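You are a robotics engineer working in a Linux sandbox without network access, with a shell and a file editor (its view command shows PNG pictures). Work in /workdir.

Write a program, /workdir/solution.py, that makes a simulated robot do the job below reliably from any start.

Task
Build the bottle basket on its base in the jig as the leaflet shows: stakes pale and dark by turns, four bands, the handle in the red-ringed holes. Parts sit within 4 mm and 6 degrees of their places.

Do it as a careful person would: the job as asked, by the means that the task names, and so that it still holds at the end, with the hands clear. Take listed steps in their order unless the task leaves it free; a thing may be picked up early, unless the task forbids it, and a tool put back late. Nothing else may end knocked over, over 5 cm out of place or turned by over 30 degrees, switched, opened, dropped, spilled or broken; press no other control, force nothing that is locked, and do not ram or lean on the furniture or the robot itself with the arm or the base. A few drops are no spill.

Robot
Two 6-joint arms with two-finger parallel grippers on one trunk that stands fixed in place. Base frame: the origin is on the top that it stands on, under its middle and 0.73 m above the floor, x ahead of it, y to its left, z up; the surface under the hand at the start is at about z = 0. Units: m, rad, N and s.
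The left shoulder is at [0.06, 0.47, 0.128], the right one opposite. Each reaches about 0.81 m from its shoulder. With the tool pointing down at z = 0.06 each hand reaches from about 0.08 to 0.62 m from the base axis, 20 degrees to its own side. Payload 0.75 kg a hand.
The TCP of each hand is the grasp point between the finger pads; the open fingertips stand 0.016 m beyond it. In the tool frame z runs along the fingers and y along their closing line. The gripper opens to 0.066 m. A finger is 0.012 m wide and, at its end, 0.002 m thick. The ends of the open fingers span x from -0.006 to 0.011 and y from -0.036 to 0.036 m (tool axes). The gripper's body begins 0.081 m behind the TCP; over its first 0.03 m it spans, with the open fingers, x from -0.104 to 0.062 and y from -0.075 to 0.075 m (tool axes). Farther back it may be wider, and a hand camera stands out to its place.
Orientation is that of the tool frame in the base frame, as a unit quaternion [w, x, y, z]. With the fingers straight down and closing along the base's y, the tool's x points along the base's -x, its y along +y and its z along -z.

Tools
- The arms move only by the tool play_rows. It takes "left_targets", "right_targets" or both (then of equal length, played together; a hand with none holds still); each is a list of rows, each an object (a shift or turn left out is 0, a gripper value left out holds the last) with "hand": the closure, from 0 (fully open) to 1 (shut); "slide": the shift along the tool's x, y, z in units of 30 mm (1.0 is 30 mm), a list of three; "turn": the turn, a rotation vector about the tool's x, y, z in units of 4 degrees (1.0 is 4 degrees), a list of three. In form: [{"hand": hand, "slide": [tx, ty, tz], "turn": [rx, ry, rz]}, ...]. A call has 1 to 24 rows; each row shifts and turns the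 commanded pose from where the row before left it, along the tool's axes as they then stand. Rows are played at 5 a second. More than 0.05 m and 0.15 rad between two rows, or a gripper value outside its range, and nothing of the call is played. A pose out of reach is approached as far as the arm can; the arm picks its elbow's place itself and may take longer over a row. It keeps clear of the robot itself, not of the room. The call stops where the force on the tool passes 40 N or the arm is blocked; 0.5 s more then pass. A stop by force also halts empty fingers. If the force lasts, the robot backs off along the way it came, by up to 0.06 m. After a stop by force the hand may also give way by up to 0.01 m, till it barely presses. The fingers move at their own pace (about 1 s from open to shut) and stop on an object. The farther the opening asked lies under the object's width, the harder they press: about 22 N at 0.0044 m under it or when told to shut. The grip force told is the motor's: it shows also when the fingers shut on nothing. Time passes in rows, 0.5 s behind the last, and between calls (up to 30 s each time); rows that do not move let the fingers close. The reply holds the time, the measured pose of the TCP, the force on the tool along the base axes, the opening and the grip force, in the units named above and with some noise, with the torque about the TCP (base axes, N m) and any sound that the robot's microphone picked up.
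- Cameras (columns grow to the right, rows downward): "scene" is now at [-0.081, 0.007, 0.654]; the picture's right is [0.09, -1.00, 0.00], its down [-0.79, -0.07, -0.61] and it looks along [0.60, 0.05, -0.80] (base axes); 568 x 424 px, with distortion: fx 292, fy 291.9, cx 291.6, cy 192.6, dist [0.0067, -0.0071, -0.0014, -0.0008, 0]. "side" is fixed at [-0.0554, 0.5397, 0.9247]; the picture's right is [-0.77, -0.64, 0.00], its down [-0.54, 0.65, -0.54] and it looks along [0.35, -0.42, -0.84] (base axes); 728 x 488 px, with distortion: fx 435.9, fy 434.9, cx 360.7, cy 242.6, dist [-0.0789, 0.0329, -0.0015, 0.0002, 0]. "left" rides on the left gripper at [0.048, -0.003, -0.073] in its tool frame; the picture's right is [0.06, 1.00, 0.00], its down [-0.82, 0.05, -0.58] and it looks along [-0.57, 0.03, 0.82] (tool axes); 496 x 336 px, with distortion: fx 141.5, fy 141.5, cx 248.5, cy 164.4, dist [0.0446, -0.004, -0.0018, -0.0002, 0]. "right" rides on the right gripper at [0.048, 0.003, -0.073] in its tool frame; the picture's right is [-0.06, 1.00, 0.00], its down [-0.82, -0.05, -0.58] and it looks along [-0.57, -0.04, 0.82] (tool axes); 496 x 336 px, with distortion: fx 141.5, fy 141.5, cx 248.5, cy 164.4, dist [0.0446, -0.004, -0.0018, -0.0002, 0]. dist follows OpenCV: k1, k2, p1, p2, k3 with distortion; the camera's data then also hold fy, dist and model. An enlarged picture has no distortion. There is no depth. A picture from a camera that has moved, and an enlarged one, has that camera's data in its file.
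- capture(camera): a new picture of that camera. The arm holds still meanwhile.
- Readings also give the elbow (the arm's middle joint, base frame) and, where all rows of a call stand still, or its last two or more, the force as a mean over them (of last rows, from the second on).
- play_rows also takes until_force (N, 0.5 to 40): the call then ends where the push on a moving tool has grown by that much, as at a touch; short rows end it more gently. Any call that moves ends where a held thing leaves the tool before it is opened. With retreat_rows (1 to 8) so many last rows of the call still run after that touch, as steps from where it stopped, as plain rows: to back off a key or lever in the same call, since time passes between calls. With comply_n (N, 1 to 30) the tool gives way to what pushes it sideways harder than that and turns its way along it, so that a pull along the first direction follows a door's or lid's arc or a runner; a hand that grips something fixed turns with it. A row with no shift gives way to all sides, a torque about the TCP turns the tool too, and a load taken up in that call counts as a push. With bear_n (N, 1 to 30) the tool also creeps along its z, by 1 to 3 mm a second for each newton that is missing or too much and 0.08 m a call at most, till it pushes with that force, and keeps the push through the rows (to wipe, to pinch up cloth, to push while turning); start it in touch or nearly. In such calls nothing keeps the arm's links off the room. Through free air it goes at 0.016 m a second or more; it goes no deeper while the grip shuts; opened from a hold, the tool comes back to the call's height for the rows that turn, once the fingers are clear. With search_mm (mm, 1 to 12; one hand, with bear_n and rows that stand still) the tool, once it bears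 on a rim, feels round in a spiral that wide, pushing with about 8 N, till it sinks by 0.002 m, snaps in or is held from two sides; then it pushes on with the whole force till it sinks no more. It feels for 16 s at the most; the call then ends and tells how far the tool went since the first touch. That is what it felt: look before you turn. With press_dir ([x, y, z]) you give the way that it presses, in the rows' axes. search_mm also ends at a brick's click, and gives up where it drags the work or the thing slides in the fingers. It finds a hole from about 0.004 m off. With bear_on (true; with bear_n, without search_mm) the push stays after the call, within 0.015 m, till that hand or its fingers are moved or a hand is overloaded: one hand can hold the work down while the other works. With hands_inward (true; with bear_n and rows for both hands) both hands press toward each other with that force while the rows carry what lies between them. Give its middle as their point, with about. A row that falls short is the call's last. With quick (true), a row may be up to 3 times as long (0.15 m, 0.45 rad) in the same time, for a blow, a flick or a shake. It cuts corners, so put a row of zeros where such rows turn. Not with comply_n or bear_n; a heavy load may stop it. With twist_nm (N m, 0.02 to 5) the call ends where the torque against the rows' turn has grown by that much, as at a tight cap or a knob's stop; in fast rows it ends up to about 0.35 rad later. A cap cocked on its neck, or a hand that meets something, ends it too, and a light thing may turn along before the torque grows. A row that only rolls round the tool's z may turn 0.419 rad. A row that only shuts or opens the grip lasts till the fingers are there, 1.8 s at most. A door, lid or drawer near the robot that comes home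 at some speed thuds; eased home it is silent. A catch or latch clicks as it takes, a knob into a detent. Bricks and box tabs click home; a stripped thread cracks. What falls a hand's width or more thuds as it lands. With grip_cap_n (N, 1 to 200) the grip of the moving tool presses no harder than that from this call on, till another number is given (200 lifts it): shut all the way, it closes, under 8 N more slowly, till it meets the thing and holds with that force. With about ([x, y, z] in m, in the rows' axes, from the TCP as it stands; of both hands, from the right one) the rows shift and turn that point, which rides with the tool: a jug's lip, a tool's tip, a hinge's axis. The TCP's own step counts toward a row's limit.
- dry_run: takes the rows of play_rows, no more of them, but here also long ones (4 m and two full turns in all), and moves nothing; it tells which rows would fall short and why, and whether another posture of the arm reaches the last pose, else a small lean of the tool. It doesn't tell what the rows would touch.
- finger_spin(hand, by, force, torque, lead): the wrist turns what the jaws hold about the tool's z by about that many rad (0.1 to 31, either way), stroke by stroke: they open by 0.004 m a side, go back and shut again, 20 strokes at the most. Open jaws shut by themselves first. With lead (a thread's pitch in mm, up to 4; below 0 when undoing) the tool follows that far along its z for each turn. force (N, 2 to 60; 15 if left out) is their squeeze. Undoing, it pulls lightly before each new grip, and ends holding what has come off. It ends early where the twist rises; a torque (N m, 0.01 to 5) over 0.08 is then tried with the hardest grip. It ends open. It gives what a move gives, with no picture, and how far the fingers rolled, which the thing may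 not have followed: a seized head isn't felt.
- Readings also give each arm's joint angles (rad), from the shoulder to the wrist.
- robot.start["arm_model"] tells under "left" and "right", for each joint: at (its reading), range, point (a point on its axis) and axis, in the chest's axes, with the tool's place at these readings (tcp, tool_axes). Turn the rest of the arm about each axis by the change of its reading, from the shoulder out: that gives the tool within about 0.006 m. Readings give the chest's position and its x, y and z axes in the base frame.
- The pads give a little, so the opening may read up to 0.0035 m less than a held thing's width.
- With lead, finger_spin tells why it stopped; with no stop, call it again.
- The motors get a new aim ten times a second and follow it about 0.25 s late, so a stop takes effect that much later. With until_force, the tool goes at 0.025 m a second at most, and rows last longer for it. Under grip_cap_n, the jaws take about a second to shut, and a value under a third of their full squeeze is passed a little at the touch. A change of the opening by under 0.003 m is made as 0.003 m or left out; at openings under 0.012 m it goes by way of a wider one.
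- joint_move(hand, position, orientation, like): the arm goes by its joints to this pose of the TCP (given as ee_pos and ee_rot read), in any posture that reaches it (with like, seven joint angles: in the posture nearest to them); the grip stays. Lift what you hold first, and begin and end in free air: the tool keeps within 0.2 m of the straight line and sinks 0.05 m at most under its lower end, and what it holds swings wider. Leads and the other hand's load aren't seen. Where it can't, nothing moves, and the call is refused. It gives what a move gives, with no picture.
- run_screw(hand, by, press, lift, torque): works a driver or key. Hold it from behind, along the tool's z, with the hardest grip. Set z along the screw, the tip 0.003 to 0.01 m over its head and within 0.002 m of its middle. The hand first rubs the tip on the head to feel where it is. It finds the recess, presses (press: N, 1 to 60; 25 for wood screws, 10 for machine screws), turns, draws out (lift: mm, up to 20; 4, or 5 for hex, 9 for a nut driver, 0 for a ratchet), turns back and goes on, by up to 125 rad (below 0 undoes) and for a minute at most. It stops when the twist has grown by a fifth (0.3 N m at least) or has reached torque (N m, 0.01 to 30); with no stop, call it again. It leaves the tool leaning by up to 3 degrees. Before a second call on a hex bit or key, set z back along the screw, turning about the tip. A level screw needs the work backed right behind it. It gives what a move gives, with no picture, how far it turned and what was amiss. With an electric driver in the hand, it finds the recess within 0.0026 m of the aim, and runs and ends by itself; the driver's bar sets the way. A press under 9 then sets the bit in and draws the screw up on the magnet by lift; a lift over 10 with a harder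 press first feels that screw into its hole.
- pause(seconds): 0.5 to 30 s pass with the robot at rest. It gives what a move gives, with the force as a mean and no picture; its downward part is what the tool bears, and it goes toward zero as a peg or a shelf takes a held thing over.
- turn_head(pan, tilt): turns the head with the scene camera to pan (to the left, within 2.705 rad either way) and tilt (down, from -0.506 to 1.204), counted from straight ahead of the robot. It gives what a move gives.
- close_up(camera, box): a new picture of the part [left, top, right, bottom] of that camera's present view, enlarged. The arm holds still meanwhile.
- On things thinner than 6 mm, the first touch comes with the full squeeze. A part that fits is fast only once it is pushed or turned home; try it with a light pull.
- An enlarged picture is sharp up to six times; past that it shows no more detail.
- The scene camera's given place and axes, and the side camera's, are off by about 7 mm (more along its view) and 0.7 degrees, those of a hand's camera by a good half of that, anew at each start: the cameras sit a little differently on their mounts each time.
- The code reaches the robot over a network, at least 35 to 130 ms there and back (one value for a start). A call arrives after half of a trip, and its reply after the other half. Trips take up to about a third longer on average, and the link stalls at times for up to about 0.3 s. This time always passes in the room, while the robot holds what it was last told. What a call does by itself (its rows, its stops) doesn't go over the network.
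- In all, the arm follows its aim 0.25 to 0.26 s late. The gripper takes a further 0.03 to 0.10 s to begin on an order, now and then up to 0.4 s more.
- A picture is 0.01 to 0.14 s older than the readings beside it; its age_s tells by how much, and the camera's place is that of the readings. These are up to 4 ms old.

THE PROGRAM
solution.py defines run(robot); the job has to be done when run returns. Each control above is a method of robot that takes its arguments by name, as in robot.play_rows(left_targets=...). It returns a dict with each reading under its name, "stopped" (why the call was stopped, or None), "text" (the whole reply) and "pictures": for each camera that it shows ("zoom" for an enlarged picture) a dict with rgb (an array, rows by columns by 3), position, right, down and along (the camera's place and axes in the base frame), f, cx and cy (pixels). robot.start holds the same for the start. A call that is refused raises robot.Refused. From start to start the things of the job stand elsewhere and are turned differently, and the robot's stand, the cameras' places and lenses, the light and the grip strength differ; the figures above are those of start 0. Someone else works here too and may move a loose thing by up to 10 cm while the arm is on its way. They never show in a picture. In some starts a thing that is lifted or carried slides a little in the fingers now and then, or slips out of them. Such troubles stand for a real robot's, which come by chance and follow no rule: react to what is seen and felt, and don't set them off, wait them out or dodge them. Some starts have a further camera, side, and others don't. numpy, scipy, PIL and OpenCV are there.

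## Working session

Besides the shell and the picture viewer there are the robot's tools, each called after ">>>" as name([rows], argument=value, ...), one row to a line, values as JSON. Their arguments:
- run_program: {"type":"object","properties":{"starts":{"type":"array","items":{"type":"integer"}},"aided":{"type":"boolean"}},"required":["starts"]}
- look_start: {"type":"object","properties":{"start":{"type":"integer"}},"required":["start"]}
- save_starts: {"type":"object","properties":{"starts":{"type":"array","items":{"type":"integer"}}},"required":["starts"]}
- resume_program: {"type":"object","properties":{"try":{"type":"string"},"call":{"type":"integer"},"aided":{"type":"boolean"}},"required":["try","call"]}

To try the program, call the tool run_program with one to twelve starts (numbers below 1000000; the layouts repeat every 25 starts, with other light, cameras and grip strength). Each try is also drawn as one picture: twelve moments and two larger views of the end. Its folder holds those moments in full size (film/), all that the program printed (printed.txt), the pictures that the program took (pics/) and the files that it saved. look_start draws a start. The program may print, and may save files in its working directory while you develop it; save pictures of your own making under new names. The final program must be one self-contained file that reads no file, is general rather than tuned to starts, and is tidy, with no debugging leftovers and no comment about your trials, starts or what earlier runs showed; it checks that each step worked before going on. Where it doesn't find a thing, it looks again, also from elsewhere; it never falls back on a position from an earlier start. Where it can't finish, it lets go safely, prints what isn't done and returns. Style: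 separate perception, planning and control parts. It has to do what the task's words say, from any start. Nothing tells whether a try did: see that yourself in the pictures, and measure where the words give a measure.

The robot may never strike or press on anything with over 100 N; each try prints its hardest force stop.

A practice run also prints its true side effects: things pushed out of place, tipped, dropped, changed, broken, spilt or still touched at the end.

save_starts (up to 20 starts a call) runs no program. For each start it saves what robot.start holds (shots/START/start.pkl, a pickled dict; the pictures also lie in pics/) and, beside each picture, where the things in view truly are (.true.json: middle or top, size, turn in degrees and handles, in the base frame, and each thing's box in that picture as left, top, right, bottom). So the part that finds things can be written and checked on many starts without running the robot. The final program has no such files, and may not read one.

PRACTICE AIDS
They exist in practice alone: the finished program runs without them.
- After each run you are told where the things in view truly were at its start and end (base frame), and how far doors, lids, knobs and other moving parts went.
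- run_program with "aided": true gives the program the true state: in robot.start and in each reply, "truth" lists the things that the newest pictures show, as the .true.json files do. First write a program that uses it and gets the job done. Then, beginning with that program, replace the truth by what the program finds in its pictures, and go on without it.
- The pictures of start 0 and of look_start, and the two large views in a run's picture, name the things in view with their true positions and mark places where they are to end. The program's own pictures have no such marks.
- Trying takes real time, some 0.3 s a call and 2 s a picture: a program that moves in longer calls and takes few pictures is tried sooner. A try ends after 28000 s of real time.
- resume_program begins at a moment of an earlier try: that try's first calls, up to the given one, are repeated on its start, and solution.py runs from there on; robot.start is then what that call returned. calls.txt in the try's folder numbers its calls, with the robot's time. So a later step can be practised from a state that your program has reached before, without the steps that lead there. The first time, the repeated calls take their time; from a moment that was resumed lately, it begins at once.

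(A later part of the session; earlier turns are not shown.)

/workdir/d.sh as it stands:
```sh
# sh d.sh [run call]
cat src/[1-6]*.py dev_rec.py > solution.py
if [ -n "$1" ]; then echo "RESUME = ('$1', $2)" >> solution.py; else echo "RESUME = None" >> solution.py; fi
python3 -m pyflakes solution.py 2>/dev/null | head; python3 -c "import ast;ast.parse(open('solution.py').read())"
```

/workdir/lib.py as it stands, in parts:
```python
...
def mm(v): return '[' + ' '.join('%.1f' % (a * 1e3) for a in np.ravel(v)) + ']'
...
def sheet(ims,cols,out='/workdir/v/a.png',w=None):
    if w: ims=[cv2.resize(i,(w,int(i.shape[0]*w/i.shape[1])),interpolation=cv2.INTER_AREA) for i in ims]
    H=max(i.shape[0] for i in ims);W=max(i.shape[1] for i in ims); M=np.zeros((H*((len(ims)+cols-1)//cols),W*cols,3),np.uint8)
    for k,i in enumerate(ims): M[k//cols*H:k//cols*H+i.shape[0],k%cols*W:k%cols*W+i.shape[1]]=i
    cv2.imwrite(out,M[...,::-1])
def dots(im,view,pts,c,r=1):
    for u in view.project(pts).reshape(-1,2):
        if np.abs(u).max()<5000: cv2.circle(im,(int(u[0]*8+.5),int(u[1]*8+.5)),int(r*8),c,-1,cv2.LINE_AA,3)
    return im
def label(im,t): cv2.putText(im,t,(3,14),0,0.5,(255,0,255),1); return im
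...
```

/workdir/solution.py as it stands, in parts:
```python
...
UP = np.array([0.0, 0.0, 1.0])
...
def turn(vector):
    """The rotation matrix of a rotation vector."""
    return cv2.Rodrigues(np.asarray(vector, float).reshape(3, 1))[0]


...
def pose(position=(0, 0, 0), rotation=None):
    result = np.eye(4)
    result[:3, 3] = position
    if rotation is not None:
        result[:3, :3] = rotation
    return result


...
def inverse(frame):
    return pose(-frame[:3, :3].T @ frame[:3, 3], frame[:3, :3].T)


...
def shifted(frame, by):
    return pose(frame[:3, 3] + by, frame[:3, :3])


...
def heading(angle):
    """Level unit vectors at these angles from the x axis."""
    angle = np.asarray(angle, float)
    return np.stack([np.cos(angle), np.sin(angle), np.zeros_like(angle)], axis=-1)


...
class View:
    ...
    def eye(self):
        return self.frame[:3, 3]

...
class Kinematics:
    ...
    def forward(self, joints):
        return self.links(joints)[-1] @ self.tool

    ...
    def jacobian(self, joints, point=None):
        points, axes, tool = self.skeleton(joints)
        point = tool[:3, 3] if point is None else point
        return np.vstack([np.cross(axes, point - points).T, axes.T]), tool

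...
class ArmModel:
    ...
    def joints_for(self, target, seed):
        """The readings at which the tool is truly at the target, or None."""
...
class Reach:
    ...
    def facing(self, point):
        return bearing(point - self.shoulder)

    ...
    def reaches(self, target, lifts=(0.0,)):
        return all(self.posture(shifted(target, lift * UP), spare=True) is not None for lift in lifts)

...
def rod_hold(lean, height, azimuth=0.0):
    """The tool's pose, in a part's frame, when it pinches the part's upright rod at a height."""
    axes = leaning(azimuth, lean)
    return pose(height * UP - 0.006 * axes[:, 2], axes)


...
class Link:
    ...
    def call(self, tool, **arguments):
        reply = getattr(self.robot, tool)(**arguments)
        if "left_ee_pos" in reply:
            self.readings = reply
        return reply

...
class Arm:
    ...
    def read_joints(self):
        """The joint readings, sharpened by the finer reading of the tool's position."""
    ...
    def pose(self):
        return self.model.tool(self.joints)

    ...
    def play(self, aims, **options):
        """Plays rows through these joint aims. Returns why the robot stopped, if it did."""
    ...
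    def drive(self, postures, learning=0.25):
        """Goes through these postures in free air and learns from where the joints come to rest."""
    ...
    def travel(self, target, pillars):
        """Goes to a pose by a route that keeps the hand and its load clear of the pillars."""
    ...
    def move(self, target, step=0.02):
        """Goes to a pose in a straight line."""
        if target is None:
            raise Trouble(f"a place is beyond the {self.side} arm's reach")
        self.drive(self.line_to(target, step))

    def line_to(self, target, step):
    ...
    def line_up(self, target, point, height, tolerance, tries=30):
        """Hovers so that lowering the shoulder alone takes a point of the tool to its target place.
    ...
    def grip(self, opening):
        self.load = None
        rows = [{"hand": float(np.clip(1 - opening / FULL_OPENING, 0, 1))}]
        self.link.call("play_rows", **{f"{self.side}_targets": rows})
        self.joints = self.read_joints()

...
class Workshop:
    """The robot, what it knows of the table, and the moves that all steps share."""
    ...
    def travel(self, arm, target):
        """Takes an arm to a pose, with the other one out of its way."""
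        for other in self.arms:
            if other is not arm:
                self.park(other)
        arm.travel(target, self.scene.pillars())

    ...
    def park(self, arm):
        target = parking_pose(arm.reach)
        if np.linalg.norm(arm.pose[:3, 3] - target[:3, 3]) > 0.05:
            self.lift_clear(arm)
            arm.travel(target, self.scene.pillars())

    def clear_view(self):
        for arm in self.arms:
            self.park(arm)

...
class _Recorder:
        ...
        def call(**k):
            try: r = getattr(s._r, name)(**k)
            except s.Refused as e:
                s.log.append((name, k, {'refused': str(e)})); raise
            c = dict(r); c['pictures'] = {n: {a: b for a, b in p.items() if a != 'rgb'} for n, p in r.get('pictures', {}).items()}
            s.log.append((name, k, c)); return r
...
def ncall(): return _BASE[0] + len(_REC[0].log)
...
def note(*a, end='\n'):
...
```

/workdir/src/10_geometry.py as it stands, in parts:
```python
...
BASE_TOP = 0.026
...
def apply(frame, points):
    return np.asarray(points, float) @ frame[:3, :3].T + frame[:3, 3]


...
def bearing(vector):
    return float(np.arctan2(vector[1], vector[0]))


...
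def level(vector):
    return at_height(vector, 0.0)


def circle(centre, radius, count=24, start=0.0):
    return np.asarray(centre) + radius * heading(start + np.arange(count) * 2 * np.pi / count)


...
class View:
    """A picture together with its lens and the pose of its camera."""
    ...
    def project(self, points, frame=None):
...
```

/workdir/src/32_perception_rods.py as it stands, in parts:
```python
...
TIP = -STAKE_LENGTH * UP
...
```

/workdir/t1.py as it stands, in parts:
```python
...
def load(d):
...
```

```bash
cd /workdir && cat exp.py | head -60; cat > q4.py <<'E'
from lib import *
R=[]
for f in sorted(glob.glob('v/ins_021*.pkl')):
    for d in pickle.load(open(f,'rb')):
        tip=apply(d['held'],TIP); z=apply(d['track'][1][0],tip)[2]-BASE_TOP
        if z>0.0012 or d['ok']: R.append(np.r_[d['track'][1][1]-d['track'][0][1],z])
R=np.array(R); print(len(R),mm(R.mean(0)),mm(R.std(0)))
for r in R[::6]: print(mm(r))
E
python3 q4.py
```

```text
def _exp(self):
    seat=self.scene.handle; shop=self.shop
    feats=[Rod(arch(65, 115), (0.012, 0.012)), Rod(arch(15, 65), (0.005, 0.003)), Rod(arch(115, 165), (0.003, 0.005))]
    def head(tag):
        view = shop.look_from_head(apply(seat, self.OUTLINE), 0.025)
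        seen = measure_part(seat, (0.001, 0.008, 0.001, 0.05, 0.003, 0.003), [(view, feats, 3)])
        note(tag, mm((apply(seen.frame, CROWN)-apply(seat,CROWN))[0]), end=' ')
    def hand(arm,tag):
        view=arm.look(apply(seat,arch(0,180)),0.02)
        seen = measure_part(seat, (0.001, 0.008, 0.001, 0.05, 0.003, 0.003), [(view, [Rod(arch(75, 125), (0.012, 0.012))], 1)])
        note(tag, mm((apply(seen.frame, CROWN)-apply(seat,CROWN))[0]), end=' ')
    shop.clear_view(); head('first')
    for arm in shop.arms:
        tool0=plan_crown_hold(arm.reach,seat)
        for k,gap in enumerate((0.009,0.009,0.009,0.009,0.0105,0.0105,0.0105,0.0105)):
            tool=shifted(tool0,((7e-3,-7e-3)[k%2],0,0))
            arm.grip(0.045); shop.travel(arm, shifted(tool, 0.04 * UP)); arm.move(tool,0.01); arm.grip(0.009); arm.grip(0.045); arm.rise(0.04); head('\nset')
            tool=tool0
            arm.line_up(tool, TOP, 0.025, 0.0006); arm.lower(TOP, tool[2, 3]); arm.grip(gap)
            note(ncall(),arm.side,arm.opening*1e3,'tcp',mm(apply(arm.pose,(0,0,0.008))-apply(seat,CROWN)),end=' '); head('caged')
            arm.grip(0.03); arm.rise(0.04); head('free')
HandleWork.straighten=_exp
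173 [-0.0 10.9 3.6 0.7 -3.4 -0.6 0.0] [1.4 6.9 6.3 4.6 6.3 4.8 2.7]
[-1.1 0.6 13.6 -1.9 -7.5 1.8 1.3]
[0.9 0.8 2.5 0.6 -1.0 1.8 4.3]
[0.3 8.8 -0.5 -4.1 0.8 1.9 2.6]
[0.4 17.7 -1.3 5.7 -1.9 -7.1 -0.9]
[-0.4 3.5 11.3 -0.6 -10.8 -0.4 -1.3]
[0.9 4.0 1.4 3.4 -9.7 -3.0 2.3]
[-2.3 -1.9 12.3 7.0 -15.3 -4.8 2.1]
[-0.2 4.8 0.1 -4.0 -4.6 6.8 4.0]
[4.7 19.1 0.6 -11.0 1.5 7.3 -2.6]
[-0.1 6.9 8.6 -0.2 -2.0 0.2 -1.6]
[-0.1 7.7 -1.0 4.7 -3.4 -0.3 1.3]
[-0.3 16.4 -6.3 -0.3 -0.8 -2.2 1.8]
[-0.6 2.0 4.2 -7.0 1.9 2.2 4.1]
[-1.4 6.9 0.1 3.1 8.8 -3.2 0.3]
[0.7 21.3 1.7 4.1 0.1 1.1 -3.7]
[0.5 -0.0 17.3 0.3 -10.7 -2.3 -0.1]
[-0.3 11.7 -1.5 -2.7 -0.1 0.4 2.0]
[4.9 8.6 -2.5 -8.7 -0.3 14.2 1.6]
[-0.6 8.7 1.8 -6.6 -1.9 7.0 -0.7]
[2.0 21.7 0.1 -0.2 -2.7 -0.1 -2.2]
[-1.4 7.9 -1.7 -0.2 7.1 -1.1 1.6]
[2.2 12.2 -6.6 -4.4 7.3 0.5 2.3]
[3.4 10.9 -3.3 0.4 13.2 0.6 1.7]
[1.9 21.3 1.8 5.3 1.6 -1.7 -4.6]
[-0.3 4.9 7.3 2.3 -2.5 -0.2 -0.2]
[-0.0 7.8 7.4 -0.1 0.2 1.2 -0.8]
[0.8 14.7 6.6 -12.2 -7.5 19.9 -1.4]
[1.0 6.5 7.3 -5.5 -4.5 -2.4 0.5]
[0.1 14.5 -1.3 5.5 -2.1 -8.9 1.2]
```

```bash
cd /workdir && cat > exp.py <<'E'

def _exp(robot):
    shop=Workshop(robot); restore_dummy=None
    for arm in shop.arms[:1]:
        hold=rod_hold(np.radians(30),-0.01)
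        top=np.array([0.38,0.11,0.20]); fr=pose(top,turn(arm.reach.facing(top)*UP)); tool=fr@hold; tip=apply(inverse(hold),TIP)
        arm.grip(0.0)
        def show(t): note(t,'aim-q',mm(arm.aim-arm.joints),'dq',mm(arm.joints-show.q),'tip',mm(apply(inverse(fr),apply(arm.pose,tip))-TIP)); show.q=arm.joints.copy()
        show.q=arm.joints.copy()
        shop.travel(arm,shifted(tool,0.02*UP)); show('travel')
        arm.move(tool); show('move')
        for k in range(3): arm.play([arm.aim]); show('still')
        for k in range(2): shop.link.call('pause',seconds=2); arm.joints=arm.read_joints(); show('pause')
        for j,st,n in ((1,0.003,8),(1,-0.003,14),(2,0.003,8),(2,-0.003,10),(4,0.004,6),(4,-0.004,8)):
            for k in range(n): arm.play([arm.aim+st*np.eye(6)[j]]); show('j%d'%j)
_run=_exp
E
sh d.sh; cat exp.py >> solution.py
```

```text
(no output)
```

>>> run_program(starts=[8], aided=true)

```text
start 8: the program ran to its end; ended at 58 s after 63 calls; force stops 0; side effects: none; picture: runs/022_start8/film.png
truly, at the start (base frame, m): pale stake middle [0.4, 0.311, 0.069], turned -90.0 degrees; pale stake middle [0.44, 0.311, 0.069], turned -90.0 degrees; pale stake middle [0.4, 0.277, 0.069], turned -90.0 degrees; pale stake middle [0.44, 0.277, 0.069], turned -90.0 degrees; pale stake middle [0.4, 0.243, 0.069], turned -90.0 degrees; pale stake middle [0.441, 0.242, 0.069], turned -90.0 degrees; pale stake middle [0.399, 0.208, 0.069], turned -90.0 degrees; pale stake middle [0.44, 0.209, 0.069], turned -90.0 degrees; dark stake middle [0.4, -0.091, 0.069], turned -90.0 degrees; dark stake middle [0.44, -0.091, 0.069], turned -90.0 degrees; dark stake middle [0.4, -0.125, 0.069], turned -90.0 degrees; dark stake middle [0.44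, -0.125, 0.069], turned -90.0 degrees; dark stake middle [0.4, -0.159, 0.069], turned -90.0 degrees; dark stake middle [0.44, -0.159, 0.069], turned -90.0 degrees; black woven band middle [0.234, -0.11, 0.012], turned -15.0 degrees; striped woven band middle [0.343, 0.432, 0.012], turned 43.0 degrees
truly, at the end (base frame, m): pale stake middle [0.4, 0.311, 0.069], turned -90.0 degrees; pale stake middle [0.44, 0.311, 0.069], turned -90.0 degrees; pale stake middle [0.4, 0.277, 0.069], turned -90.0 degrees; pale stake middle [0.44, 0.277, 0.069], turned -90.0 degrees; pale stake middle [0.4, 0.243, 0.069], turned -90.0 degrees; pale stake middle [0.441, 0.242, 0.069], turned -90.0 degrees; pale stake middle [0.399, 0.208, 0.069], turned -90.0 degrees; pale stake middle [0.44, 0.209, 0.069], turned -90.0 degrees; dark stake middle [0.4, -0.091, 0.069], turned -90.0 degrees; dark stake middle [0.44, -0.091, 0.069], turned -90.0 degrees; dark stake middle [0.4, -0.125, 0.069], turned -90.0 degrees; dark stake middle [0.44, -0.125, 0.069], turned -90.0 degrees; dark stake middle [0.4, -0.159, 0.069], turned -90.0 degrees; dark stake middle [0.44, -0.159, 0.069], turned -90.0 degrees; black woven band middle [0.234, -0.11, 0.012], turned -15.0 degrees; striped woven band middle [0.343, 0.432, 0.012], turned 43.0 degrees

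 calls 63
```

```bash
cd /workdir && cat runs/022_start8/notes.txt | sed 's/aim-q //'
```

```text
travel [3.8 -11.7 6.9 5.2 -7.5 -14.9] dq [119.8 -118.1 252.9 -1.5 -677.1 -708.3] tip [-0.1 1.4 21.1]
move [3.5 8.2 7.1 2.8 -2.8 -1.7] dq [0.8 2.2 55.2 4.0 -70.0 -15.7] tip [1.9 0.8 5.2]
still [3.5 8.2 6.5 3.0 -2.1 -1.6] dq [0.0 -0.0 0.6 -0.2 -0.8 -0.0] tip [1.9 0.8 5.0]
still [3.4 7.9 6.3 2.8 -2.4 -1.7] dq [0.1 0.2 0.1 0.2 0.4 0.0] tip [1.7 0.7 4.8]
still [3.6 8.0 5.2 2.9 -1.2 -1.6] dq [-0.2 -0.1 1.1 -0.1 -1.2 -0.0] tip [1.6 0.9 4.5]
pause [3.2 7.3 3.7 3.3 -0.9 -1.2] dq [0.4 0.7 1.5 -0.4 -0.3 -0.5] tip [1.2 0.8 3.6]
pause [3.2 6.9 3.1 3.3 -0.9 -1.2] dq [0.0 0.4 0.7 0.0 -0.0 0.0] tip [1.0 0.8 3.2]
j1 [3.1 8.7 3.8 6.3 -0.8 -3.0] dq [0.0 1.1 -0.7 -3.0 -0.1 1.8] tip [1.2 1.5 2.9]
j1 [2.9 10.0 2.3 6.4 2.9 -3.1] dq [0.2 1.8 1.5 -0.1 -3.7 0.0] tip [1.6 1.4 1.8]
j1 [3.0 7.8 0.0 5.2 2.6 -3.2] dq [-0.2 5.2 2.2 1.1 0.3 0.1] tip [0.5 1.1 -1.6]
j1 [1.3 7.5 1.0 10.7 3.1 -7.9] dq [1.7 3.3 -1.0 -5.5 -0.5 4.7] tip [0.8 1.5 -2.7]
j1 [0.9 6.0 0.5 3.3 -4.2 -3.5] dq [0.5 4.5 0.5 7.3 7.3 -4.4] tip [-1.8 -0.4 -5.8]
j1 [1.0 7.8 0.4 1.3 -5.1 -3.2] dq [-0.1 1.2 0.1 2.0 1.0 -0.3] tip [-2.2 -0.9 -6.5]
j1 [0.8 8.5 0.6 1.4 -1.6 -1.1] dq [0.2 2.4 -0.3 -0.1 -3.5 -2.2] tip [-1.2 -0.8 -7.2]
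j1 [0.6 7.9 0.6 3.0 -4.0 -1.6] dq [0.2 3.5 -0.0 -1.5 2.3 0.5] tip [-2.1 -0.5 -9.1]
j1 [0.6 4.6 1.0 3.0 -4.2 -1.6] dq [-0.0 0.4 -0.4 0.0 0.2 -0.0] tip [-2.1 -0.5 -9.2]
j1 [0.5 1.6 0.7 6.6 -4.2 -1.2] dq [0.1 -0.1 0.3 -3.6 -0.0 -0.4] tip [-2.2 0.4 -9.3]
j1 [0.8 -1.4 0.7 6.6 -4.3 -1.4] dq [-0.3 0.0 -0.0 0.0 0.1 0.2] tip [-2.2 0.5 -9.3]
j1 [0.8 -4.4 0.7 6.6 -4.3 -1.4] dq [0.0 0.0 0.0 0.0 0.0 0.0] tip [-2.2 0.5 -9.3]
j1 [0.7 -6.9 0.3 6.5 -4.1 -1.4] dq [0.1 -0.5 0.5 0.0 -0.1 0.0] tip [-2.3 0.5 -9.2]
j1 [0.7 -9.6 0.3 6.1 -8.9 -1.4] dq [0.0 -0.3 -0.1 0.4 4.8 0.0] tip [-3.7 0.3 -9.5]
j1 [0.4 -12.4 0.7 4.8 -4.5 -1.9] dq [0.3 -0.2 -0.3 1.3 -4.4 0.5] tip [-2.2 -0.2 -8.9]
j1 [0.5 -15.5 1.5 4.6 -7.9 -1.9] dq [-0.1 0.1 -0.8 0.2 3.4 -0.0] tip [-2.9 -0.2 -8.9]
j1 [0.7 -15.9 1.8 3.3 -7.2 -1.3] dq [-0.2 -2.6 -0.3 1.3 -0.7 -0.6] tip [-2.5 -0.4 -7.5]
j1 [0.8 -17.7 2.1 3.2 -7.8 -1.5] dq [-0.0 -1.2 -0.3 0.1 0.6 0.2] tip [-2.5 -0.4 -6.9]
j1 [1.0 -17.9 1.7 1.3 -7.4 -1.0] dq [-0.2 -2.8 0.3 1.9 -0.5 -0.5] tip [-2.3 -0.8 -5.6]
j1 [0.9 -18.7 2.1 3.8 -9.3 -1.2] dq [0.0 -2.2 -0.4 -2.5 1.9 0.2] tip [-2.6 -0.1 -4.6]
j1 [0.8 -16.9 2.1 8.0 -5.4 -1.2] dq [0.2 -4.8 -0.0 -4.2 -3.9 -0.0] tip [-1.2 0.9 -1.9]
j1 [0.7 -15.3 2.1 9.7 -6.0 -1.8] dq [0.1 -4.6 0.0 -1.6 0.5 0.5] tip [-1.1 1.3 0.3]
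j2 [0.6 -12.9 4.5 9.8 -2.5 -1.8] dq [0.1 -2.4 0.5 -0.1 -3.4 0.0] tip [-0.1 1.3 1.6]
j2 [1.1 -12.5 2.9 8.6 2.4 -1.4] dq [-0.5 -0.4 4.6 1.3 -4.9 -0.4] tip [-0.3 1.2 0.4]
j2 [0.5 -12.2 3.7 -1.7 0.9 -1.1] dq [0.6 -0.2 2.2 10.3 1.5 -0.3] tip [-1.5 -1.8 -0.5]
j2 [0.6 -11.3 -0.5 1.4 3.0 -0.9] dq [-0.1 -1.0 7.2 -3.2 -2.1 -0.2] tip [-3.3 -0.9 -2.7]
j2 [0.9 -10.5 1.5 8.5 2.0 -1.6] dq [-0.3 -0.8 1.0 -7.1 1.0 0.8] tip [-3.9 1.1 -2.8]
j2 [1.0 -9.6 -3.4 8.7 7.5 -0.9] dq [-0.0 -0.8 7.9 -0.2 -5.5 -0.7] tip [-5.1 1.2 -5.0]
j2 [0.3 -8.7 -3.6 7.9 8.3 -1.3] dq [0.7 -1.0 3.2 0.8 -0.8 0.4] tip [-5.9 0.7 -5.7]
j2 [0.5 -8.3 -0.7 3.1 -3.7 -1.6] dq [-0.2 -0.4 0.1 4.8 12.0 0.3] tip [-9.5 -0.5 -6.8]
j2 [0.6 -7.7 -4.3 3.1 -2.2 -1.6] dq [-0.0 -0.6 0.6 -0.0 -1.5 -0.0] tip [-9.2 -0.5 -6.5]
j2 [0.4 -7.9 -6.6 2.9 -5.6 -1.6] dq [0.1 0.2 -0.7 0.2 3.4 0.1] tip [-9.9 -0.6 -6.7]
j2 [0.5 -7.2 -7.1 1.0 -0.7 -1.7] dq [-0.0 -0.7 -2.4 1.9 -4.9 0.0] tip [-7.6 -1.1 -4.9]
j2 [0.6 -7.5 -8.5 1.1 -2.6 -1.6] dq [-0.1 0.3 -1.7 -0.0 1.9 -0.0] tip [-7.6 -1.1 -4.6]
j2 [0.6 -7.2 -11.3 1.1 -2.7 -1.6] dq [-0.0 -0.3 -0.2 0.0 0.1 0.0] tip [-7.5 -1.1 -4.4]
j2 [0.6 -7.3 -10.1 1.3 -4.2 -1.6] dq [-0.0 0.1 -4.3 -0.2 1.4 -0.0] tip [-6.5 -1.0 -2.9]
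j2 [0.4 -7.2 -9.6 1.3 -4.7 -1.4] dq [0.2 -0.1 -3.4 -0.0 0.5 -0.2] tip [-5.4 -1.1 -1.6]
j2 [0.6 -7.1 -8.8 0.9 -6.3 -1.4] dq [-0.2 -0.1 -3.8 0.4 1.6 0.0] tip [-4.6 -1.1 -0.2]
j2 [0.5 -7.1 -11.3 10.2 1.4 -3.2] dq [0.1 -0.1 -0.5 -9.3 -7.7 1.8] tip [-2.1 1.2 0.8]
j2 [0.3 -7.0 -10.7 10.0 1.5 -3.1] dq [0.2 -0.1 -3.6 0.2 -0.1 -0.2] tip [-0.8 1.1 2.3]
j4 [0.3 -6.9 -9.4 10.0 4.8 -3.1] dq [-0.0 -0.0 -1.4 -0.0 0.7 -0.0] tip [-0.6 1.1 2.8]
j4 [0.2 -6.9 -9.0 10.5 5.7 -3.0] dq [0.1 0.0 -0.4 -0.4 3.1 -0.0] tip [-1.3 1.2 2.6]
j4 [-0.0 -5.9 -9.3 9.9 6.3 -3.3] dq [0.2 -1.0 0.4 0.6 3.4 0.3] tip [-2.4 0.9 2.6]
j4 [-0.1 -5.8 -9.0 10.1 6.7 -3.3] dq [0.1 -0.1 -0.3 -0.2 3.6 -0.0] tip [-3.4 0.9 2.4]
j4 [0.4 -5.8 -9.0 10.2 5.3 -3.0] dq [-0.5 -0.0 -0.0 -0.1 5.4 -0.4] tip [-5.0 1.2 1.9]
j4 [0.4 -5.6 -8.6 10.5 5.7 -2.9] dq [-0.0 -0.1 -0.5 -0.3 3.6 -0.0] tip [-5.8 1.3 1.8]
j4 [0.1 -5.5 -8.5 10.4 1.6 -3.0] dq [0.2 -0.1 -0.1 0.1 0.0 0.1] tip [-5.8 1.2 1.9]
j4 [0.2 -5.7 -7.5 10.4 -3.0 -3.0] dq [-0.1 0.2 -1.0 -0.0 0.6 -0.0] tip [-5.7 1.3 2.1]
j4 [-0.2 -5.2 -7.8 10.1 0.2 -3.3] dq [0.4 -0.5 0.3 0.4 -7.2 0.4] tip [-3.6 0.9 2.9]
j4 [-0.0 -5.1 -7.5 10.1 -3.8 -3.3] dq [-0.1 -0.1 -0.3 -0.0 0.0 -0.0] tip [-3.5 1.0 3.1]
j4 [-0.1 -5.5 -7.4 10.4 -1.4 -3.1] dq [0.1 0.4 -0.2 -0.3 -6.4 -0.2] tip [-1.6 1.0 3.7]
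j4 [-0.1 -5.1 -7.5 10.4 -4.9 -3.1] dq [-0.0 -0.4 0.2 -0.0 -0.5 -0.0] tip [-1.5 1.0 3.8]
j4 [-0.1 -5.2 -6.8 9.8 -2.4 -3.7] dq [0.0 0.1 -0.7 0.6 -6.5 0.6] tip [0.7 0.8 4.8]
j4 [-0.2 -4.8 -7.0 9.9 -5.7 -3.4] dq [0.1 -0.4 0.2 -0.1 -0.6 -0.2] tip [0.8 0.8 4.9]
```

```bash
cd /workdir && cat > exp.py <<'E'

def _exp(robot):
    shop=Workshop(robot)
    for arm in shop.arms[:1]:
        hold=rod_hold(np.radians(30),-0.01)
        top=np.array([0.38,0.11,0.20]); fr=pose(top,turn(arm.reach.facing(top)*UP)); tool=fr@hold; tip=apply(inverse(hold),TIP)
        arm.grip(0.0)
        shop.travel(arm,shifted(tool,0.02*UP)); arm.move(tool)
        for st in (0.0,0.0001,0.001,0.003):
          for j in (range(6) if st else [0]):
            D=[]
            for k in range(12):
                q=arm.joints.copy(); arm.play([arm.aim+st*(-1)**k*np.eye(6)[j]]); D.append(arm.joints-q)
            note(st*1e3,j,'rms',mm(np.sqrt(np.mean(np.square(D),0))),'aim-q',mm(arm.aim-arm.joints))
        note(shop.link.readings['text'])
_run=_exp
E
sh d.sh; cat exp.py >> solution.py
```

```text
(no output)
```

>>> run_program(starts=[8], aided=true)

```text
start 8: the program ran to its end; ended at 188 s after 232 calls; force stops 0; side effects: none; picture: runs/023_start8/film.png
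truly, at the start (base frame, m): pale stake middle [0.4, 0.311, 0.069], turned -90.0 degrees; pale stake middle [0.44, 0.311, 0.069], turned -90.0 degrees; pale stake middle [0.4, 0.277, 0.069], turned -90.0 degrees; pale stake middle [0.44, 0.277, 0.069], turned -90.0 degrees; pale stake middle [0.4, 0.243, 0.069], turned -90.0 degrees; pale stake middle [0.441, 0.242, 0.069], turned -90.0 degrees; pale stake middle [0.399, 0.208, 0.069], turned -90.0 degrees; pale stake middle [0.44, 0.209, 0.069], turned -90.0 degrees; dark stake middle [0.4, -0.091, 0.069], turned -90.0 degrees; dark stake middle [0.44, -0.091, 0.069], turned -90.0 degrees; dark stake middle [0.4, -0.125, 0.069], turned -90.0 degrees; dark stake middle [0.44, -0.125, 0.069], turned -90.0 degrees; dark stake middle [0.4, -0.159, 0.069], turned -90.0 degrees; dark stake middle [0.44, -0.159, 0.069], turned -90.0 degrees; black woven band middle [0.234, -0.11, 0.012], turned -15.0 degrees; striped woven band middle [0.343, 0.432, 0.012], turned 43.0 degrees
truly, at the end (base frame, m): pale stake middle [0.4, 0.311, 0.069], turned -90.0 degrees; pale stake middle [0.44, 0.311, 0.069], turned -90.0 degrees; pale stake middle [0.4, 0.277, 0.069], turned -90.0 degrees; pale stake middle [0.44, 0.277, 0.069], turned -90.0 degrees; pale stake middle [0.4, 0.243, 0.069], turned -90.0 degrees; pale stake middle [0.441, 0.242, 0.069], turned -90.0 degrees; pale stake middle [0.399, 0.208, 0.069], turned -90.0 degrees; pale stake middle [0.44, 0.209, 0.069], turned -90.0 degrees; dark stake middle [0.4, -0.091, 0.069], turned -90.0 degrees; dark stake middle [0.44, -0.091, 0.069], turned -90.0 degrees; dark stake middle [0.4, -0.125, 0.069], turned -90.0 degrees; dark stake middle [0.44, -0.125, 0.069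], turned -90.0 degrees; dark stake middle [0.4, -0.159, 0.069], turned -90.0 degrees; dark stake middle [0.44, -0.159, 0.069], turned -90.0 degrees; black woven band middle [0.234, -0.11, 0.012], turned -15.0 degrees; striped woven band middle [0.343, 0.432, 0.012], turned 43.0 degrees

 calls 232
```

```bash
cd /workdir && cat runs/023_start8/notes.txt | cut -c1-300
```

```text
0.00 0 rms [0.1 0.3 0.5 0.2 0.5 0.1] aim-q [2.8 6.0 3.1 3.0 -1.4 -1.3]
0.10 0 rms [0.1 0.2 0.3 0.1 0.3 0.4] aim-q [3.2 5.0 1.1 2.4 0.2 0.2]
0.10 1 rms [0.1 0.3 0.4 0.1 0.6 0.2] aim-q [2.4 4.3 -1.7 2.9 3.5 0.4]
0.10 2 rms [0.3 0.2 0.3 0.7 0.5 0.2] aim-q [1.3 3.9 -3.1 4.7 2.6 0.5]
0.10 3 rms [0.1 0.2 0.2 0.0 0.2 0.0] aim-q [1.1 3.5 -4.5 4.5 3.1 0.4]
0.10 4 rms [0.1 0.1 0.2 0.4 0.4 0.1] aim-q [1.0 3.5 -5.2 3.0 4.4 0.7]
0.10 5 rms [0.1 0.2 0.2 0.1 0.8 0.0] aim-q [0.6 3.4 -5.2 3.4 2.3 0.6]
1.00 0 rms [0.1 0.1 0.1 0.0 0.1 0.0] aim-q [0.6 3.3 -5.7 3.4 2.7 0.6]
1.00 1 rms [0.1 0.3 0.4 0.2 0.8 0.0] aim-q [0.6 2.9 -5.8 3.1 4.5 0.6]
1.00 2 rms [0.0 0.1 0.2 0.1 0.7 0.0] aim-q [0.4 2.8 -6.1 3.3 3.8 0.5]
1.00 3 rms [0.1 0.1 0.2 0.4 0.1 0.2] aim-q [-0.2 2.3 -5.4 4.8 3.7 0.6]
1.00 4 rms [0.2 0.1 0.1 0.4 0.1 0.1] aim-q [0.1 2.4 -6.1 3.5 4.0 1.0]
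1.00 5 rms [0.1 0.1 0.1 0.1 0.1 0.1] aim-q [0.4 2.3 -6.0 3.3 4.1 0.5]
3.00 0 rms [0.1 0.1 0.2 0.5 0.7 0.5] aim-q [0.0 2.4 -5.1 6.2 1.3 -1.4]
3.00 1 rms [0.2 0.4 1.0 1.1 2.3 0.1] aim-q [0.5 0.3 -0.4 0.7 -5.8 -1.5]
3.00 2 rms [0.1 0.1 0.1 0.2 1.1 0.1] aim-q [0.5 0.2 -0.4 1.0 -7.6 -1.7]
3.00 3 rms [0.1 0.3 0.5 0.2 0.4 0.4] aim-q [0.6 -0.9 1.9 1.0 -9.5 -1.6]
3.00 4 rms [0.1 0.1 0.3 0.1 0.5 0.2] aim-q [0.4 -1.0 2.2 1.4 -9.3 -0.9]
3.00 5 rms [0.0 0.1 0.3 0.0 0.5 0.0] aim-q [0.5 -1.1 2.5 1.4 -9.2 -0.9]
clock: 187.8
left_ee_pos: [0.3763, 0.1124, 0.1935]
left_ee_rot: [0.233, 0.4, 0.88, -0.105]
left_contact_force: [0.1, 0.0, 1.1]
left_moment: [0.0, 0.06, 0.03]
left_opening: 0.0
left_gripper_force: 25.6
left_joint angles: [0.846, 0.082, 0.0, 1.674, 0.002, 0.871, -0.007]
left_elbow: [0.116, 0.4072, 0.422]
right_ee_pos: [0.4041, -0.4111, 0.3123]
right_ee_rot: [0.202, -0.082, 0.976, 0.025]
right_contact_force: [0.3, 0.9, -0.2]
right_moment: [-0.01, 0.0, 0.0]
right_opening: 0.066
right_gripper_force: 0.1
right_joint angles: [0.159, -0.274, 0.0, 1.635, 0.019, 1.372, -0.009]
right_elbow: [0.0361, -0.4739, 0.4331]
left joints allow a turn about the tool's z of: [2.967, -2.967]
chest position: [0.0001, -0.0001, 0.128]
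chest axes: [[1.0, 0.0, 0.0], [0.0, 1.0, 0.0], [0.0, 0.0, 1.0]]
head pan, tilt: [0.051, 1.066]
```

```bash
cd /workdir && cat > exp.py <<'E'

def _exp(robot):
    shop=Workshop(robot); rng=np.random.default_rng(0)
    arm=shop.arms[0]
    hold=rod_hold(np.radians(30),-0.01); tip=apply(inverse(hold),TIP); e1=np.eye(6)[1]
    arm.grip(0.0); res={}
    def jm(aim):
        T=arm.kinematics.forward(aim); x,y,z,w=Rotation.from_matrix(T[:3,:3]).as_quat()
        shop.link.call('joint_move',hand=arm.side,position=T[:3,3].tolist(),orientation=[w,x,y,z]); arm.aim=aim.copy(); arm.joints=arm.read_joints()
    for trial in range(14):
      for m in ('rows3','row1','rows10','cart','jm','centred','cart1'):
        top=np.array([0.35,0.06,0.18])+0.058*heading(rng.uniform(0,6.3)); fr=pose(top,turn(arm.reach.facing(top)*UP)); tool=fr@hold
        arm.move(shifted(tool,0.018*UP)); n=ncall(); ok=arm.line_up(tool,tip,0.007,0.0008); n=ncall()-n
        p0=apply(arm.pose,tip); q0=arm.joints.copy(); a0=arm.aim.copy(); fall=arm.kinematics.jacobian(arm.joints,p0)[0][:3,1]
        ch=arm.joints[1]-0.009/fall[2]-arm.sag[1]+arm.LAG[1]-arm.aim[1]; arm.trend[1]=1
        if m=='rows3': arm.play([arm.aim+e1*ch*(k+1)/3 for k in range(3)])
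        if m=='row1': arm.play([arm.aim+e1*ch])
        if m=='rows10': arm.play([arm.aim+e1*ch*(k+1)/10 for k in range(10)])
        if m=='jm': jm(arm.aim+e1*ch)
        if m=='centred':
            c=arm.joints-arm.sag; c[1]=arm.aim[1]+ch; arm.trend*=e1; arm.play([c])
        if m=='cart': arm.move(shifted(arm.pose,-0.009*UP),0.003); fall=UP
        if m=='cart1': arm.move(shifted(arm.pose,-0.009*UP),0.02); fall=UP
        d=apply(arm.pose,tip)-p0; lat=(d-fall*d[2]/fall[2])@fr[:3,:3]
        res.setdefault(m,[]).append(np.r_[lat[:2],d[2],n*1e-3])
    for m,R in res.items(): note(m,'mean',mm(np.mean(R,0)),'sd',mm(np.std(R,0)))
_run=_exp
E
sh d.sh; cat exp.py >> solution.py
```

```text
(no output)
```

>>> run_program(starts=[8])

```text
start 8: the program ran to its end; ended at 659 s after 667 calls; force stops 0; side effects: none; picture: runs/024_start8/film.png
truly, at the start (base frame, m): pale stake middle [0.4, 0.311, 0.069], turned -90.0 degrees; pale stake middle [0.44, 0.311, 0.069], turned -90.0 degrees; pale stake middle [0.4, 0.277, 0.069], turned -90.0 degrees; pale stake middle [0.44, 0.277, 0.069], turned -90.0 degrees; pale stake middle [0.4, 0.243, 0.069], turned -90.0 degrees; pale stake middle [0.441, 0.242, 0.069], turned -90.0 degrees; pale stake middle [0.399, 0.208, 0.069], turned -90.0 degrees; pale stake middle [0.44, 0.209, 0.069], turned -90.0 degrees; dark stake middle [0.4, -0.091, 0.069], turned -90.0 degrees; dark stake middle [0.44, -0.091, 0.069], turned -90.0 degrees; dark stake middle [0.4, -0.125, 0.069], turned -90.0 degrees; dark stake middle [0.44, -0.125, 0.069], turned -90.0 degrees; dark stake middle [0.4, -0.159, 0.069], turned -90.0 degrees; dark stake middle [0.44, -0.159, 0.069], turned -90.0 degrees; black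 woven band middle [0.234, -0.11, 0.012], turned -15.0 degrees; striped woven band middle [0.343, 0.432, 0.012], turned 43.0 degrees
truly, at the end (base frame, m): pale stake middle [0.4, 0.311, 0.069], turned -90.0 degrees; pale stake middle [0.44, 0.311, 0.069], turned -90.0 degrees; pale stake middle [0.4, 0.277, 0.069], turned -90.0 degrees; pale stake middle [0.44, 0.277, 0.069], turned -90.0 degrees; pale stake middle [0.4, 0.243, 0.069], turned -90.0 degrees; pale stake middle [0.441, 0.242, 0.069], turned -90.0 degrees; pale stake middle [0.399, 0.208, 0.069], turned -90.0 degrees; pale stake middle [0.44, 0.209, 0.069], turned -90.0 degrees; dark stake middle [0.4, -0.091, 0.069], turned -90.0 degrees; dark stake middle [0.44, -0.091, 0.069], turned -90.0 degrees; dark stake middle [0.4, -0.125, 0.069], turned -90.0 degrees; dark stake middle [0.44, -0.125, 0.069], turned -90.0 degrees; dark stake middle [0.4, -0.159, 0.069], turned -90.0 degrees; dark stake middle [0.44, -0.159, 0.069], turned -90.0 degrees; black woven band middle [0.234, -0.11, 0.012], turned -15.0 degrees; striped woven band middle [0.343, 0.432, 0.012], turned 43.0 degrees

 calls 667
```

```bash
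cd /workdir && cat runs/024_start8/notes.txt | cut -c1-300
```

```text
rows3 mean [0.1 0.2 -7.6 3.8] sd [1.7 1.1 2.4 2.2]
row1 mean [-0.2 -0.8 -7.4 4.5] sd [1.2 1.1 1.1 2.3]
rows10 mean [0.5 -0.7 -7.1 5.5] sd [1.7 0.9 2.5 3.4]
cart mean [0.7 -0.2 -6.7 4.2] sd [0.8 0.8 1.6 2.5]
jm mean [0.5 -0.6 -8.1 5.5] sd [1.6 1.3 3.0 3.5]
centred mean [0.2 -0.2 -6.3 5.1] sd [1.0 0.8 2.2 2.2]
cart1 mean [1.1 0.1 -6.1 5.0] sd [1.0 0.6 1.2 3.8]
```

```bash
cd /workdir && cat > q5.py <<'E'
from lib import *
ims=[]
for d in pickle.load(open('v/ins_021_start8.pkl','rb')):
    if d['call']<470: continue
    car=d['pose']@d['held']; tip=apply(d['held'],TIP); A=turn(bearing(level(d['track'][0][0][:3,:3]@d['held'][:3,0]))*UP)
    tr=np.array([(apply(p,tip)-d['hole'])@A for p,j in d['track']])
    v=View(d['pic'],d['frame'])
    lean=np.degrees(np.arccos(-d['pose'][2,2]))
    print(d['call'],d['ok'],mm(tr[0]),mm(tr[1]),mm(tr[-1]),'lean %.0f'%lean)
    u=v.project(d['hole']); im=dots(v.picture['rgb'].copy(),v,circle(d['hole'],0.0039),(0,255,0),0.3)
    c=cv2.getRectSubPix(im,(60,70),(float(u[0]),float(u[1])+8)); ims.append(label(cv2.resize(c,None,fx=2.5,fy=2.5,interpolation=cv2.INTER_CUBIC),str(d['call'])))
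sheet(ims,8)
E
python3 q5.py
```

```text
472 False [1.3 -0.1 7.9] [-0.3 1.4 0.3] [3.4 1.4 -0.0] lean 26
484 False [2.2 -0.2 7.8] [0.4 1.3 0.2] [3.8 1.1 -0.0] lean 27
494 False [2.4 0.3 9.8] [3.0 0.3 0.3] [5.4 0.6 0.1] lean 28
510 False [1.1 0.4 7.9] [1.5 0.8 0.5] [7.4 1.7 0.3] lean 29
528 False [0.7 -1.1 5.8] [2.2 -1.0 1.1] [6.7 -1.4 0.4] lean 31
541 False [2.7 1.3 7.8] [-0.3 0.5 1.2] [5.0 0.9 0.6] lean 33
566 False [0.9 0.1 10.0] [1.0 -0.0 1.4] [5.6 -0.8 1.0] lean 35
581 False [2.7 -1.5 6.7] [4.0 -0.5 1.9] [9.4 -0.4 1.4] lean 37
593 False [1.8 0.9 8.4] [1.3 1.9 0.9] [6.3 2.0 0.4] lean 39
604 True [1.0 -0.7 8.0] [-1.1 -0.2 -0.7] [-4.9 -1.5 -12.1] lean 39
629 True [2.2 -0.4 8.2] [-1.6 -0.7 -1.5] [-4.3 -0.0 -9.4] lean 25
662 False [2.0 0.0 8.6] [2.7 0.1 0.6] [8.8 0.2 0.2] lean 26
680 False [2.2 -0.0 8.2] [1.9 0.6 1.0] [5.4 0.4 0.6] lean 29
691 False [3.0 -0.4 8.7] [2.1 1.7 1.8] [7.5 1.6 1.5] lean 31
702 False [1.9 1.0 9.6] [1.0 1.5 1.5] [7.1 1.3 0.7] lean 32
715 False [1.5 -0.7 9.1] [3.6 0.1 1.6] [7.8 0.6 1.1] lean 35
727 False [2.9 1.2 7.2] [4.0 3.5 1.7] [8.6 3.4 1.4] lean 38
743 False [0.9 0.5 8.3] [0.6 0.7 1.3] [7.7 1.2 1.0] lean 40
758 False [2.6 -0.3 6.0] [2.9 1.3 1.2] [7.3 2.4 0.8] lean 41
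773 False [0.8 1.3 7.1] [1.8 0.7 2.0] [6.5 0.8 1.3] lean 43
786 False [1.2 -1.8 7.1] [0.2 -1.5 0.5] [5.4 -1.5 -0.3] lean 43
799 False [3.8 0.3 6.9] [1.6 2.0 0.8] [7.0 0.9 -0.2] lean 41
815 False [-0.6 1.0 8.0] [-0.3 1.9 -0.2] [3.3 1.7 -1.2] lean 41
```

View /workdir/v/a.png

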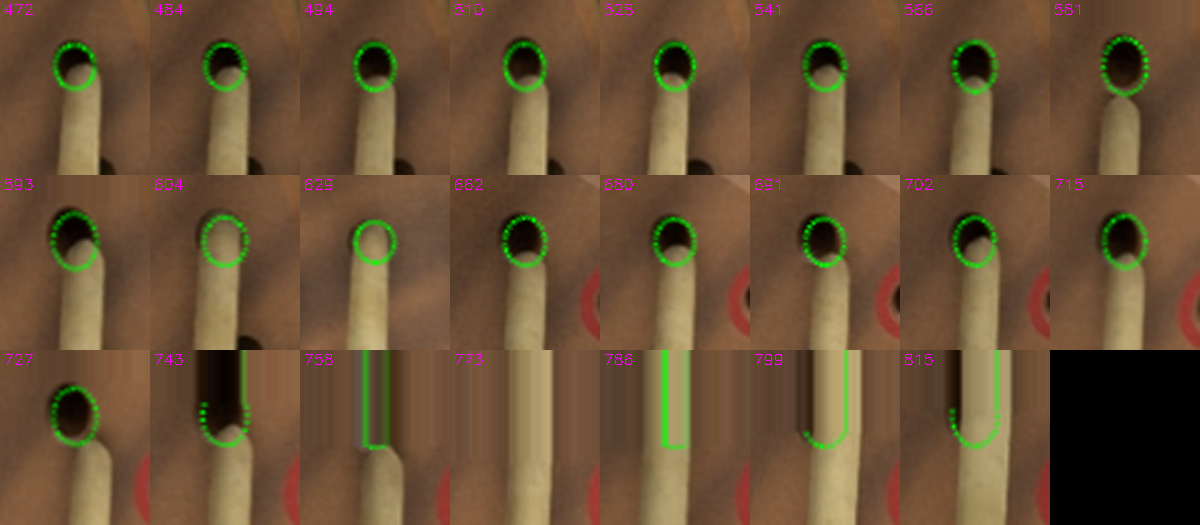

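```bash
cd /workdir && cat > exp.py <<'E'

def _exp(robot):
    shop=Workshop(robot); rng=np.random.default_rng(0)
    hold=rod_hold(np.radians(27),-0.01); tip=apply(inverse(hold),TIP); res={}
    shop.clear_view()
    def hover(arm,target,h,tol,ztol,gain=0.5):
        place=apply(target,tip)
        for k in range(30):
            arm.drive(arm.line_to(shifted(target,h*UP),0.01),gain if k else 0.25)
            e=apply(arm.pose,tip)-place-h*UP
            if np.linalg.norm(e[:2])<tol*(1+k/30) and abs(e[2])<ztol: break
    for arm in shop.arms:
     arm.grip(0.0)
     for trial in range(12):
      for m in ('abs5','rel5','abs10','stair','slow5','aim5','abs5f'):
        top=np.array([0.35,0.06,0.20])+0.058*heading(rng.uniform(0,6.3)); fr=pose(top,turn(arm.reach.facing(top)*UP)); tool=fr@hold
        if not arm.reach.reaches(tool,(0,0.02)): continue
        if trial==0: shop.travel(arm,shifted(tool,0.03*UP))
        arm.move(shifted(tool,0.018*UP)); n=ncall()
        end=shifted(tool,-0.004*UP)
        if m=='stair':
            for h in (0.013,0.008,0.004): arm.drive(arm.line_to(shifted(tool,h*UP),0.003),0.5)
            arm.move(end,0.003)
        else:
            hover(arm,tool,0.010 if m=='abs10' else 0.005,0.0008,0.002)
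            here=shifted(arm.pose,(end[2,3]-arm.pose[2,3])*UP)
            if m=='aim5':
                d=arm.model.joints_for(here,arm.joints)-arm.joints; arm.play([arm.aim+d*(k+1)/3 for k in range(3)])
            else: arm.move(here if m=='rel5' else end,{'slow5':0.001,'abs5f':0.02}.get(m,0.003))
        res.setdefault(m,[]).append(np.r_[(apply(arm.pose,tip)-apply(end,tip))@fr[:3,:3],(ncall()-n)*1e-3])
     for m,R in res.items(): note(arm.side,m,len(R),'mean',mm(np.mean(R,0)),'sd',mm(np.std(R,0)))
     res={}; shop.park(arm)
_run=_exp
E
sh d.sh; cat exp.py >> solution.py
```

```text
(no output)
```

>>> run_program(starts=[8,10], aided=true)

```text
start 8: the program ran to its end; ended at 1079 s after 1068 calls; force stops 0; side effects: none; picture: runs/025_start8/film.png
truly, at the start (base frame, m): pale stake middle [0.4, 0.311, 0.069], turned -90.0 degrees; pale stake middle [0.44, 0.311, 0.069], turned -90.0 degrees; pale stake middle [0.4, 0.277, 0.069], turned -90.0 degrees; pale stake middle [0.44, 0.277, 0.069], turned -90.0 degrees; pale stake middle [0.4, 0.243, 0.069], turned -90.0 degrees; pale stake middle [0.441, 0.242, 0.069], turned -90.0 degrees; pale stake middle [0.399, 0.208, 0.069], turned -90.0 degrees; pale stake middle [0.44, 0.209, 0.069], turned -90.0 degrees; dark stake middle [0.4, -0.091, 0.069], turned -90.0 degrees; dark stake middle [0.44, -0.091, 0.069], turned -90.0 degrees; dark stake middle [0.4, -0.125, 0.069], turned -90.0 degrees; dark stake middle [0.44, -0.125, 0.069], turned -90.0 degrees; dark stake middle [0.4, -0.159, 0.069], turned -90.0 degrees; dark stake middle [0.44, -0.159, 0.069], turned -90.0 degrees; black woven band middle [0.234, -0.11, 0.012], turned -15.0 degrees; striped woven band middle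 [0.343, 0.432, 0.012], turned 43.0 degrees
truly, at the end (base frame, m): pale stake middle [0.4, 0.311, 0.069], turned -90.0 degrees; pale stake middle [0.44, 0.311, 0.069], turned -90.0 degrees; pale stake middle [0.4, 0.277, 0.069], turned -90.0 degrees; pale stake middle [0.44, 0.277, 0.069], turned -90.0 degrees; pale stake middle [0.4, 0.243, 0.069], turned -90.0 degrees; pale stake middle [0.441, 0.242, 0.069], turned -90.0 degrees; pale stake middle [0.399, 0.208, 0.069], turned -90.0 degrees; pale stake middle [0.44, 0.209, 0.069], turned -90.0 degrees; dark stake middle [0.4, -0.091, 0.069], turned -90.0 degrees; dark stake middle [0.44, -0.091, 0.069], turned -90.0 degrees; dark stake middle [0.4, -0.125, 0.069], turned -90.0 degrees; dark stake middle [0.44, -0.125, 0.069], turned -90.0 degrees; dark stake middle [0.4, -0.159, 0.069], turned -90.0 degrees; dark stake middle [0.44, -0.159, 0.069], turned -90.0 degrees; black woven band middle [0.234, -0.11, 0.012], turned -15.0 degrees; striped woven band middle [0.343, 0.432, 0.012], turned 43.0 degrees

 calls 1068

start 10: the program ran to its end; ended at 916 s after 907 calls; force stops 0; side effects: none; picture: runs/025_start10/film.png
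truly, at the start (base frame, m): pale stake middle [0.4, 0.311, 0.069], turned -90.0 degrees; pale stake middle [0.44, 0.311, 0.069], turned -90.0 degrees; pale stake middle [0.4, 0.277, 0.069], turned -90.0 degrees; pale stake middle [0.44, 0.277, 0.069], turned -90.0 degrees; pale stake middle [0.4, 0.243, 0.069], turned -90.0 degrees; pale stake middle [0.441, 0.242, 0.069], turned -90.0 degrees; pale stake middle [0.399, 0.208, 0.069], turned -90.0 degrees; pale stake middle [0.44, 0.209, 0.069], turned -90.0 degrees; dark stake middle [0.4, -0.091, 0.069], turned -90.0 degrees; dark stake middle [0.44, -0.091, 0.069], turned -90.0 degrees; dark stake middle [0.4, -0.125, 0.069], turned -90.0 degrees; dark stake middle [0.44, -0.125, 0.069], turned -90.0 degrees; dark stake middle [0.4, -0.159, 0.069], turned -90.0 degrees; dark stake middle [0.44, -0.159, 0.069], turned -90.0 degrees; black woven band middle [0.211, -0.111, 0.012], turned -167.0 degrees; striped woven band middle [0.246, 0.444, 0.012], turned -147.0 degrees
truly, at the end (base frame, m): pale stake middle [0.4, 0.311, 0.069], turned -90.0 degrees; pale stake middle [0.44, 0.311, 0.069], turned -90.0 degrees; pale stake middle [0.4, 0.277, 0.069], turned -90.0 degrees; pale stake middle [0.44, 0.277, 0.069], turned -90.0 degrees; pale stake middle [0.4, 0.243, 0.069], turned -90.0 degrees; pale stake middle [0.441, 0.242, 0.069], turned -90.0 degrees; pale stake middle [0.399, 0.208, 0.069], turned -90.0 degrees; pale stake middle [0.44, 0.209, 0.069], turned -90.0 degrees; dark stake middle [0.4, -0.091, 0.069], turned -90.0 degrees; dark stake middle [0.44, -0.091, 0.069], turned -90.0 degrees; dark stake middle [0.4, -0.125, 0.069], turned -90.0 degrees; dark stake middle [0.44, -0.125, 0.069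], turned -90.0 degrees; dark stake middle [0.4, -0.159, 0.069], turned -90.0 degrees; dark stake middle [0.44, -0.159, 0.069], turned -90.0 degrees; black woven band middle [0.211, -0.111, 0.012], turned -167.0 degrees; striped woven band middle [0.246, 0.444, 0.012], turned -147.0 degrees

 calls 907
```

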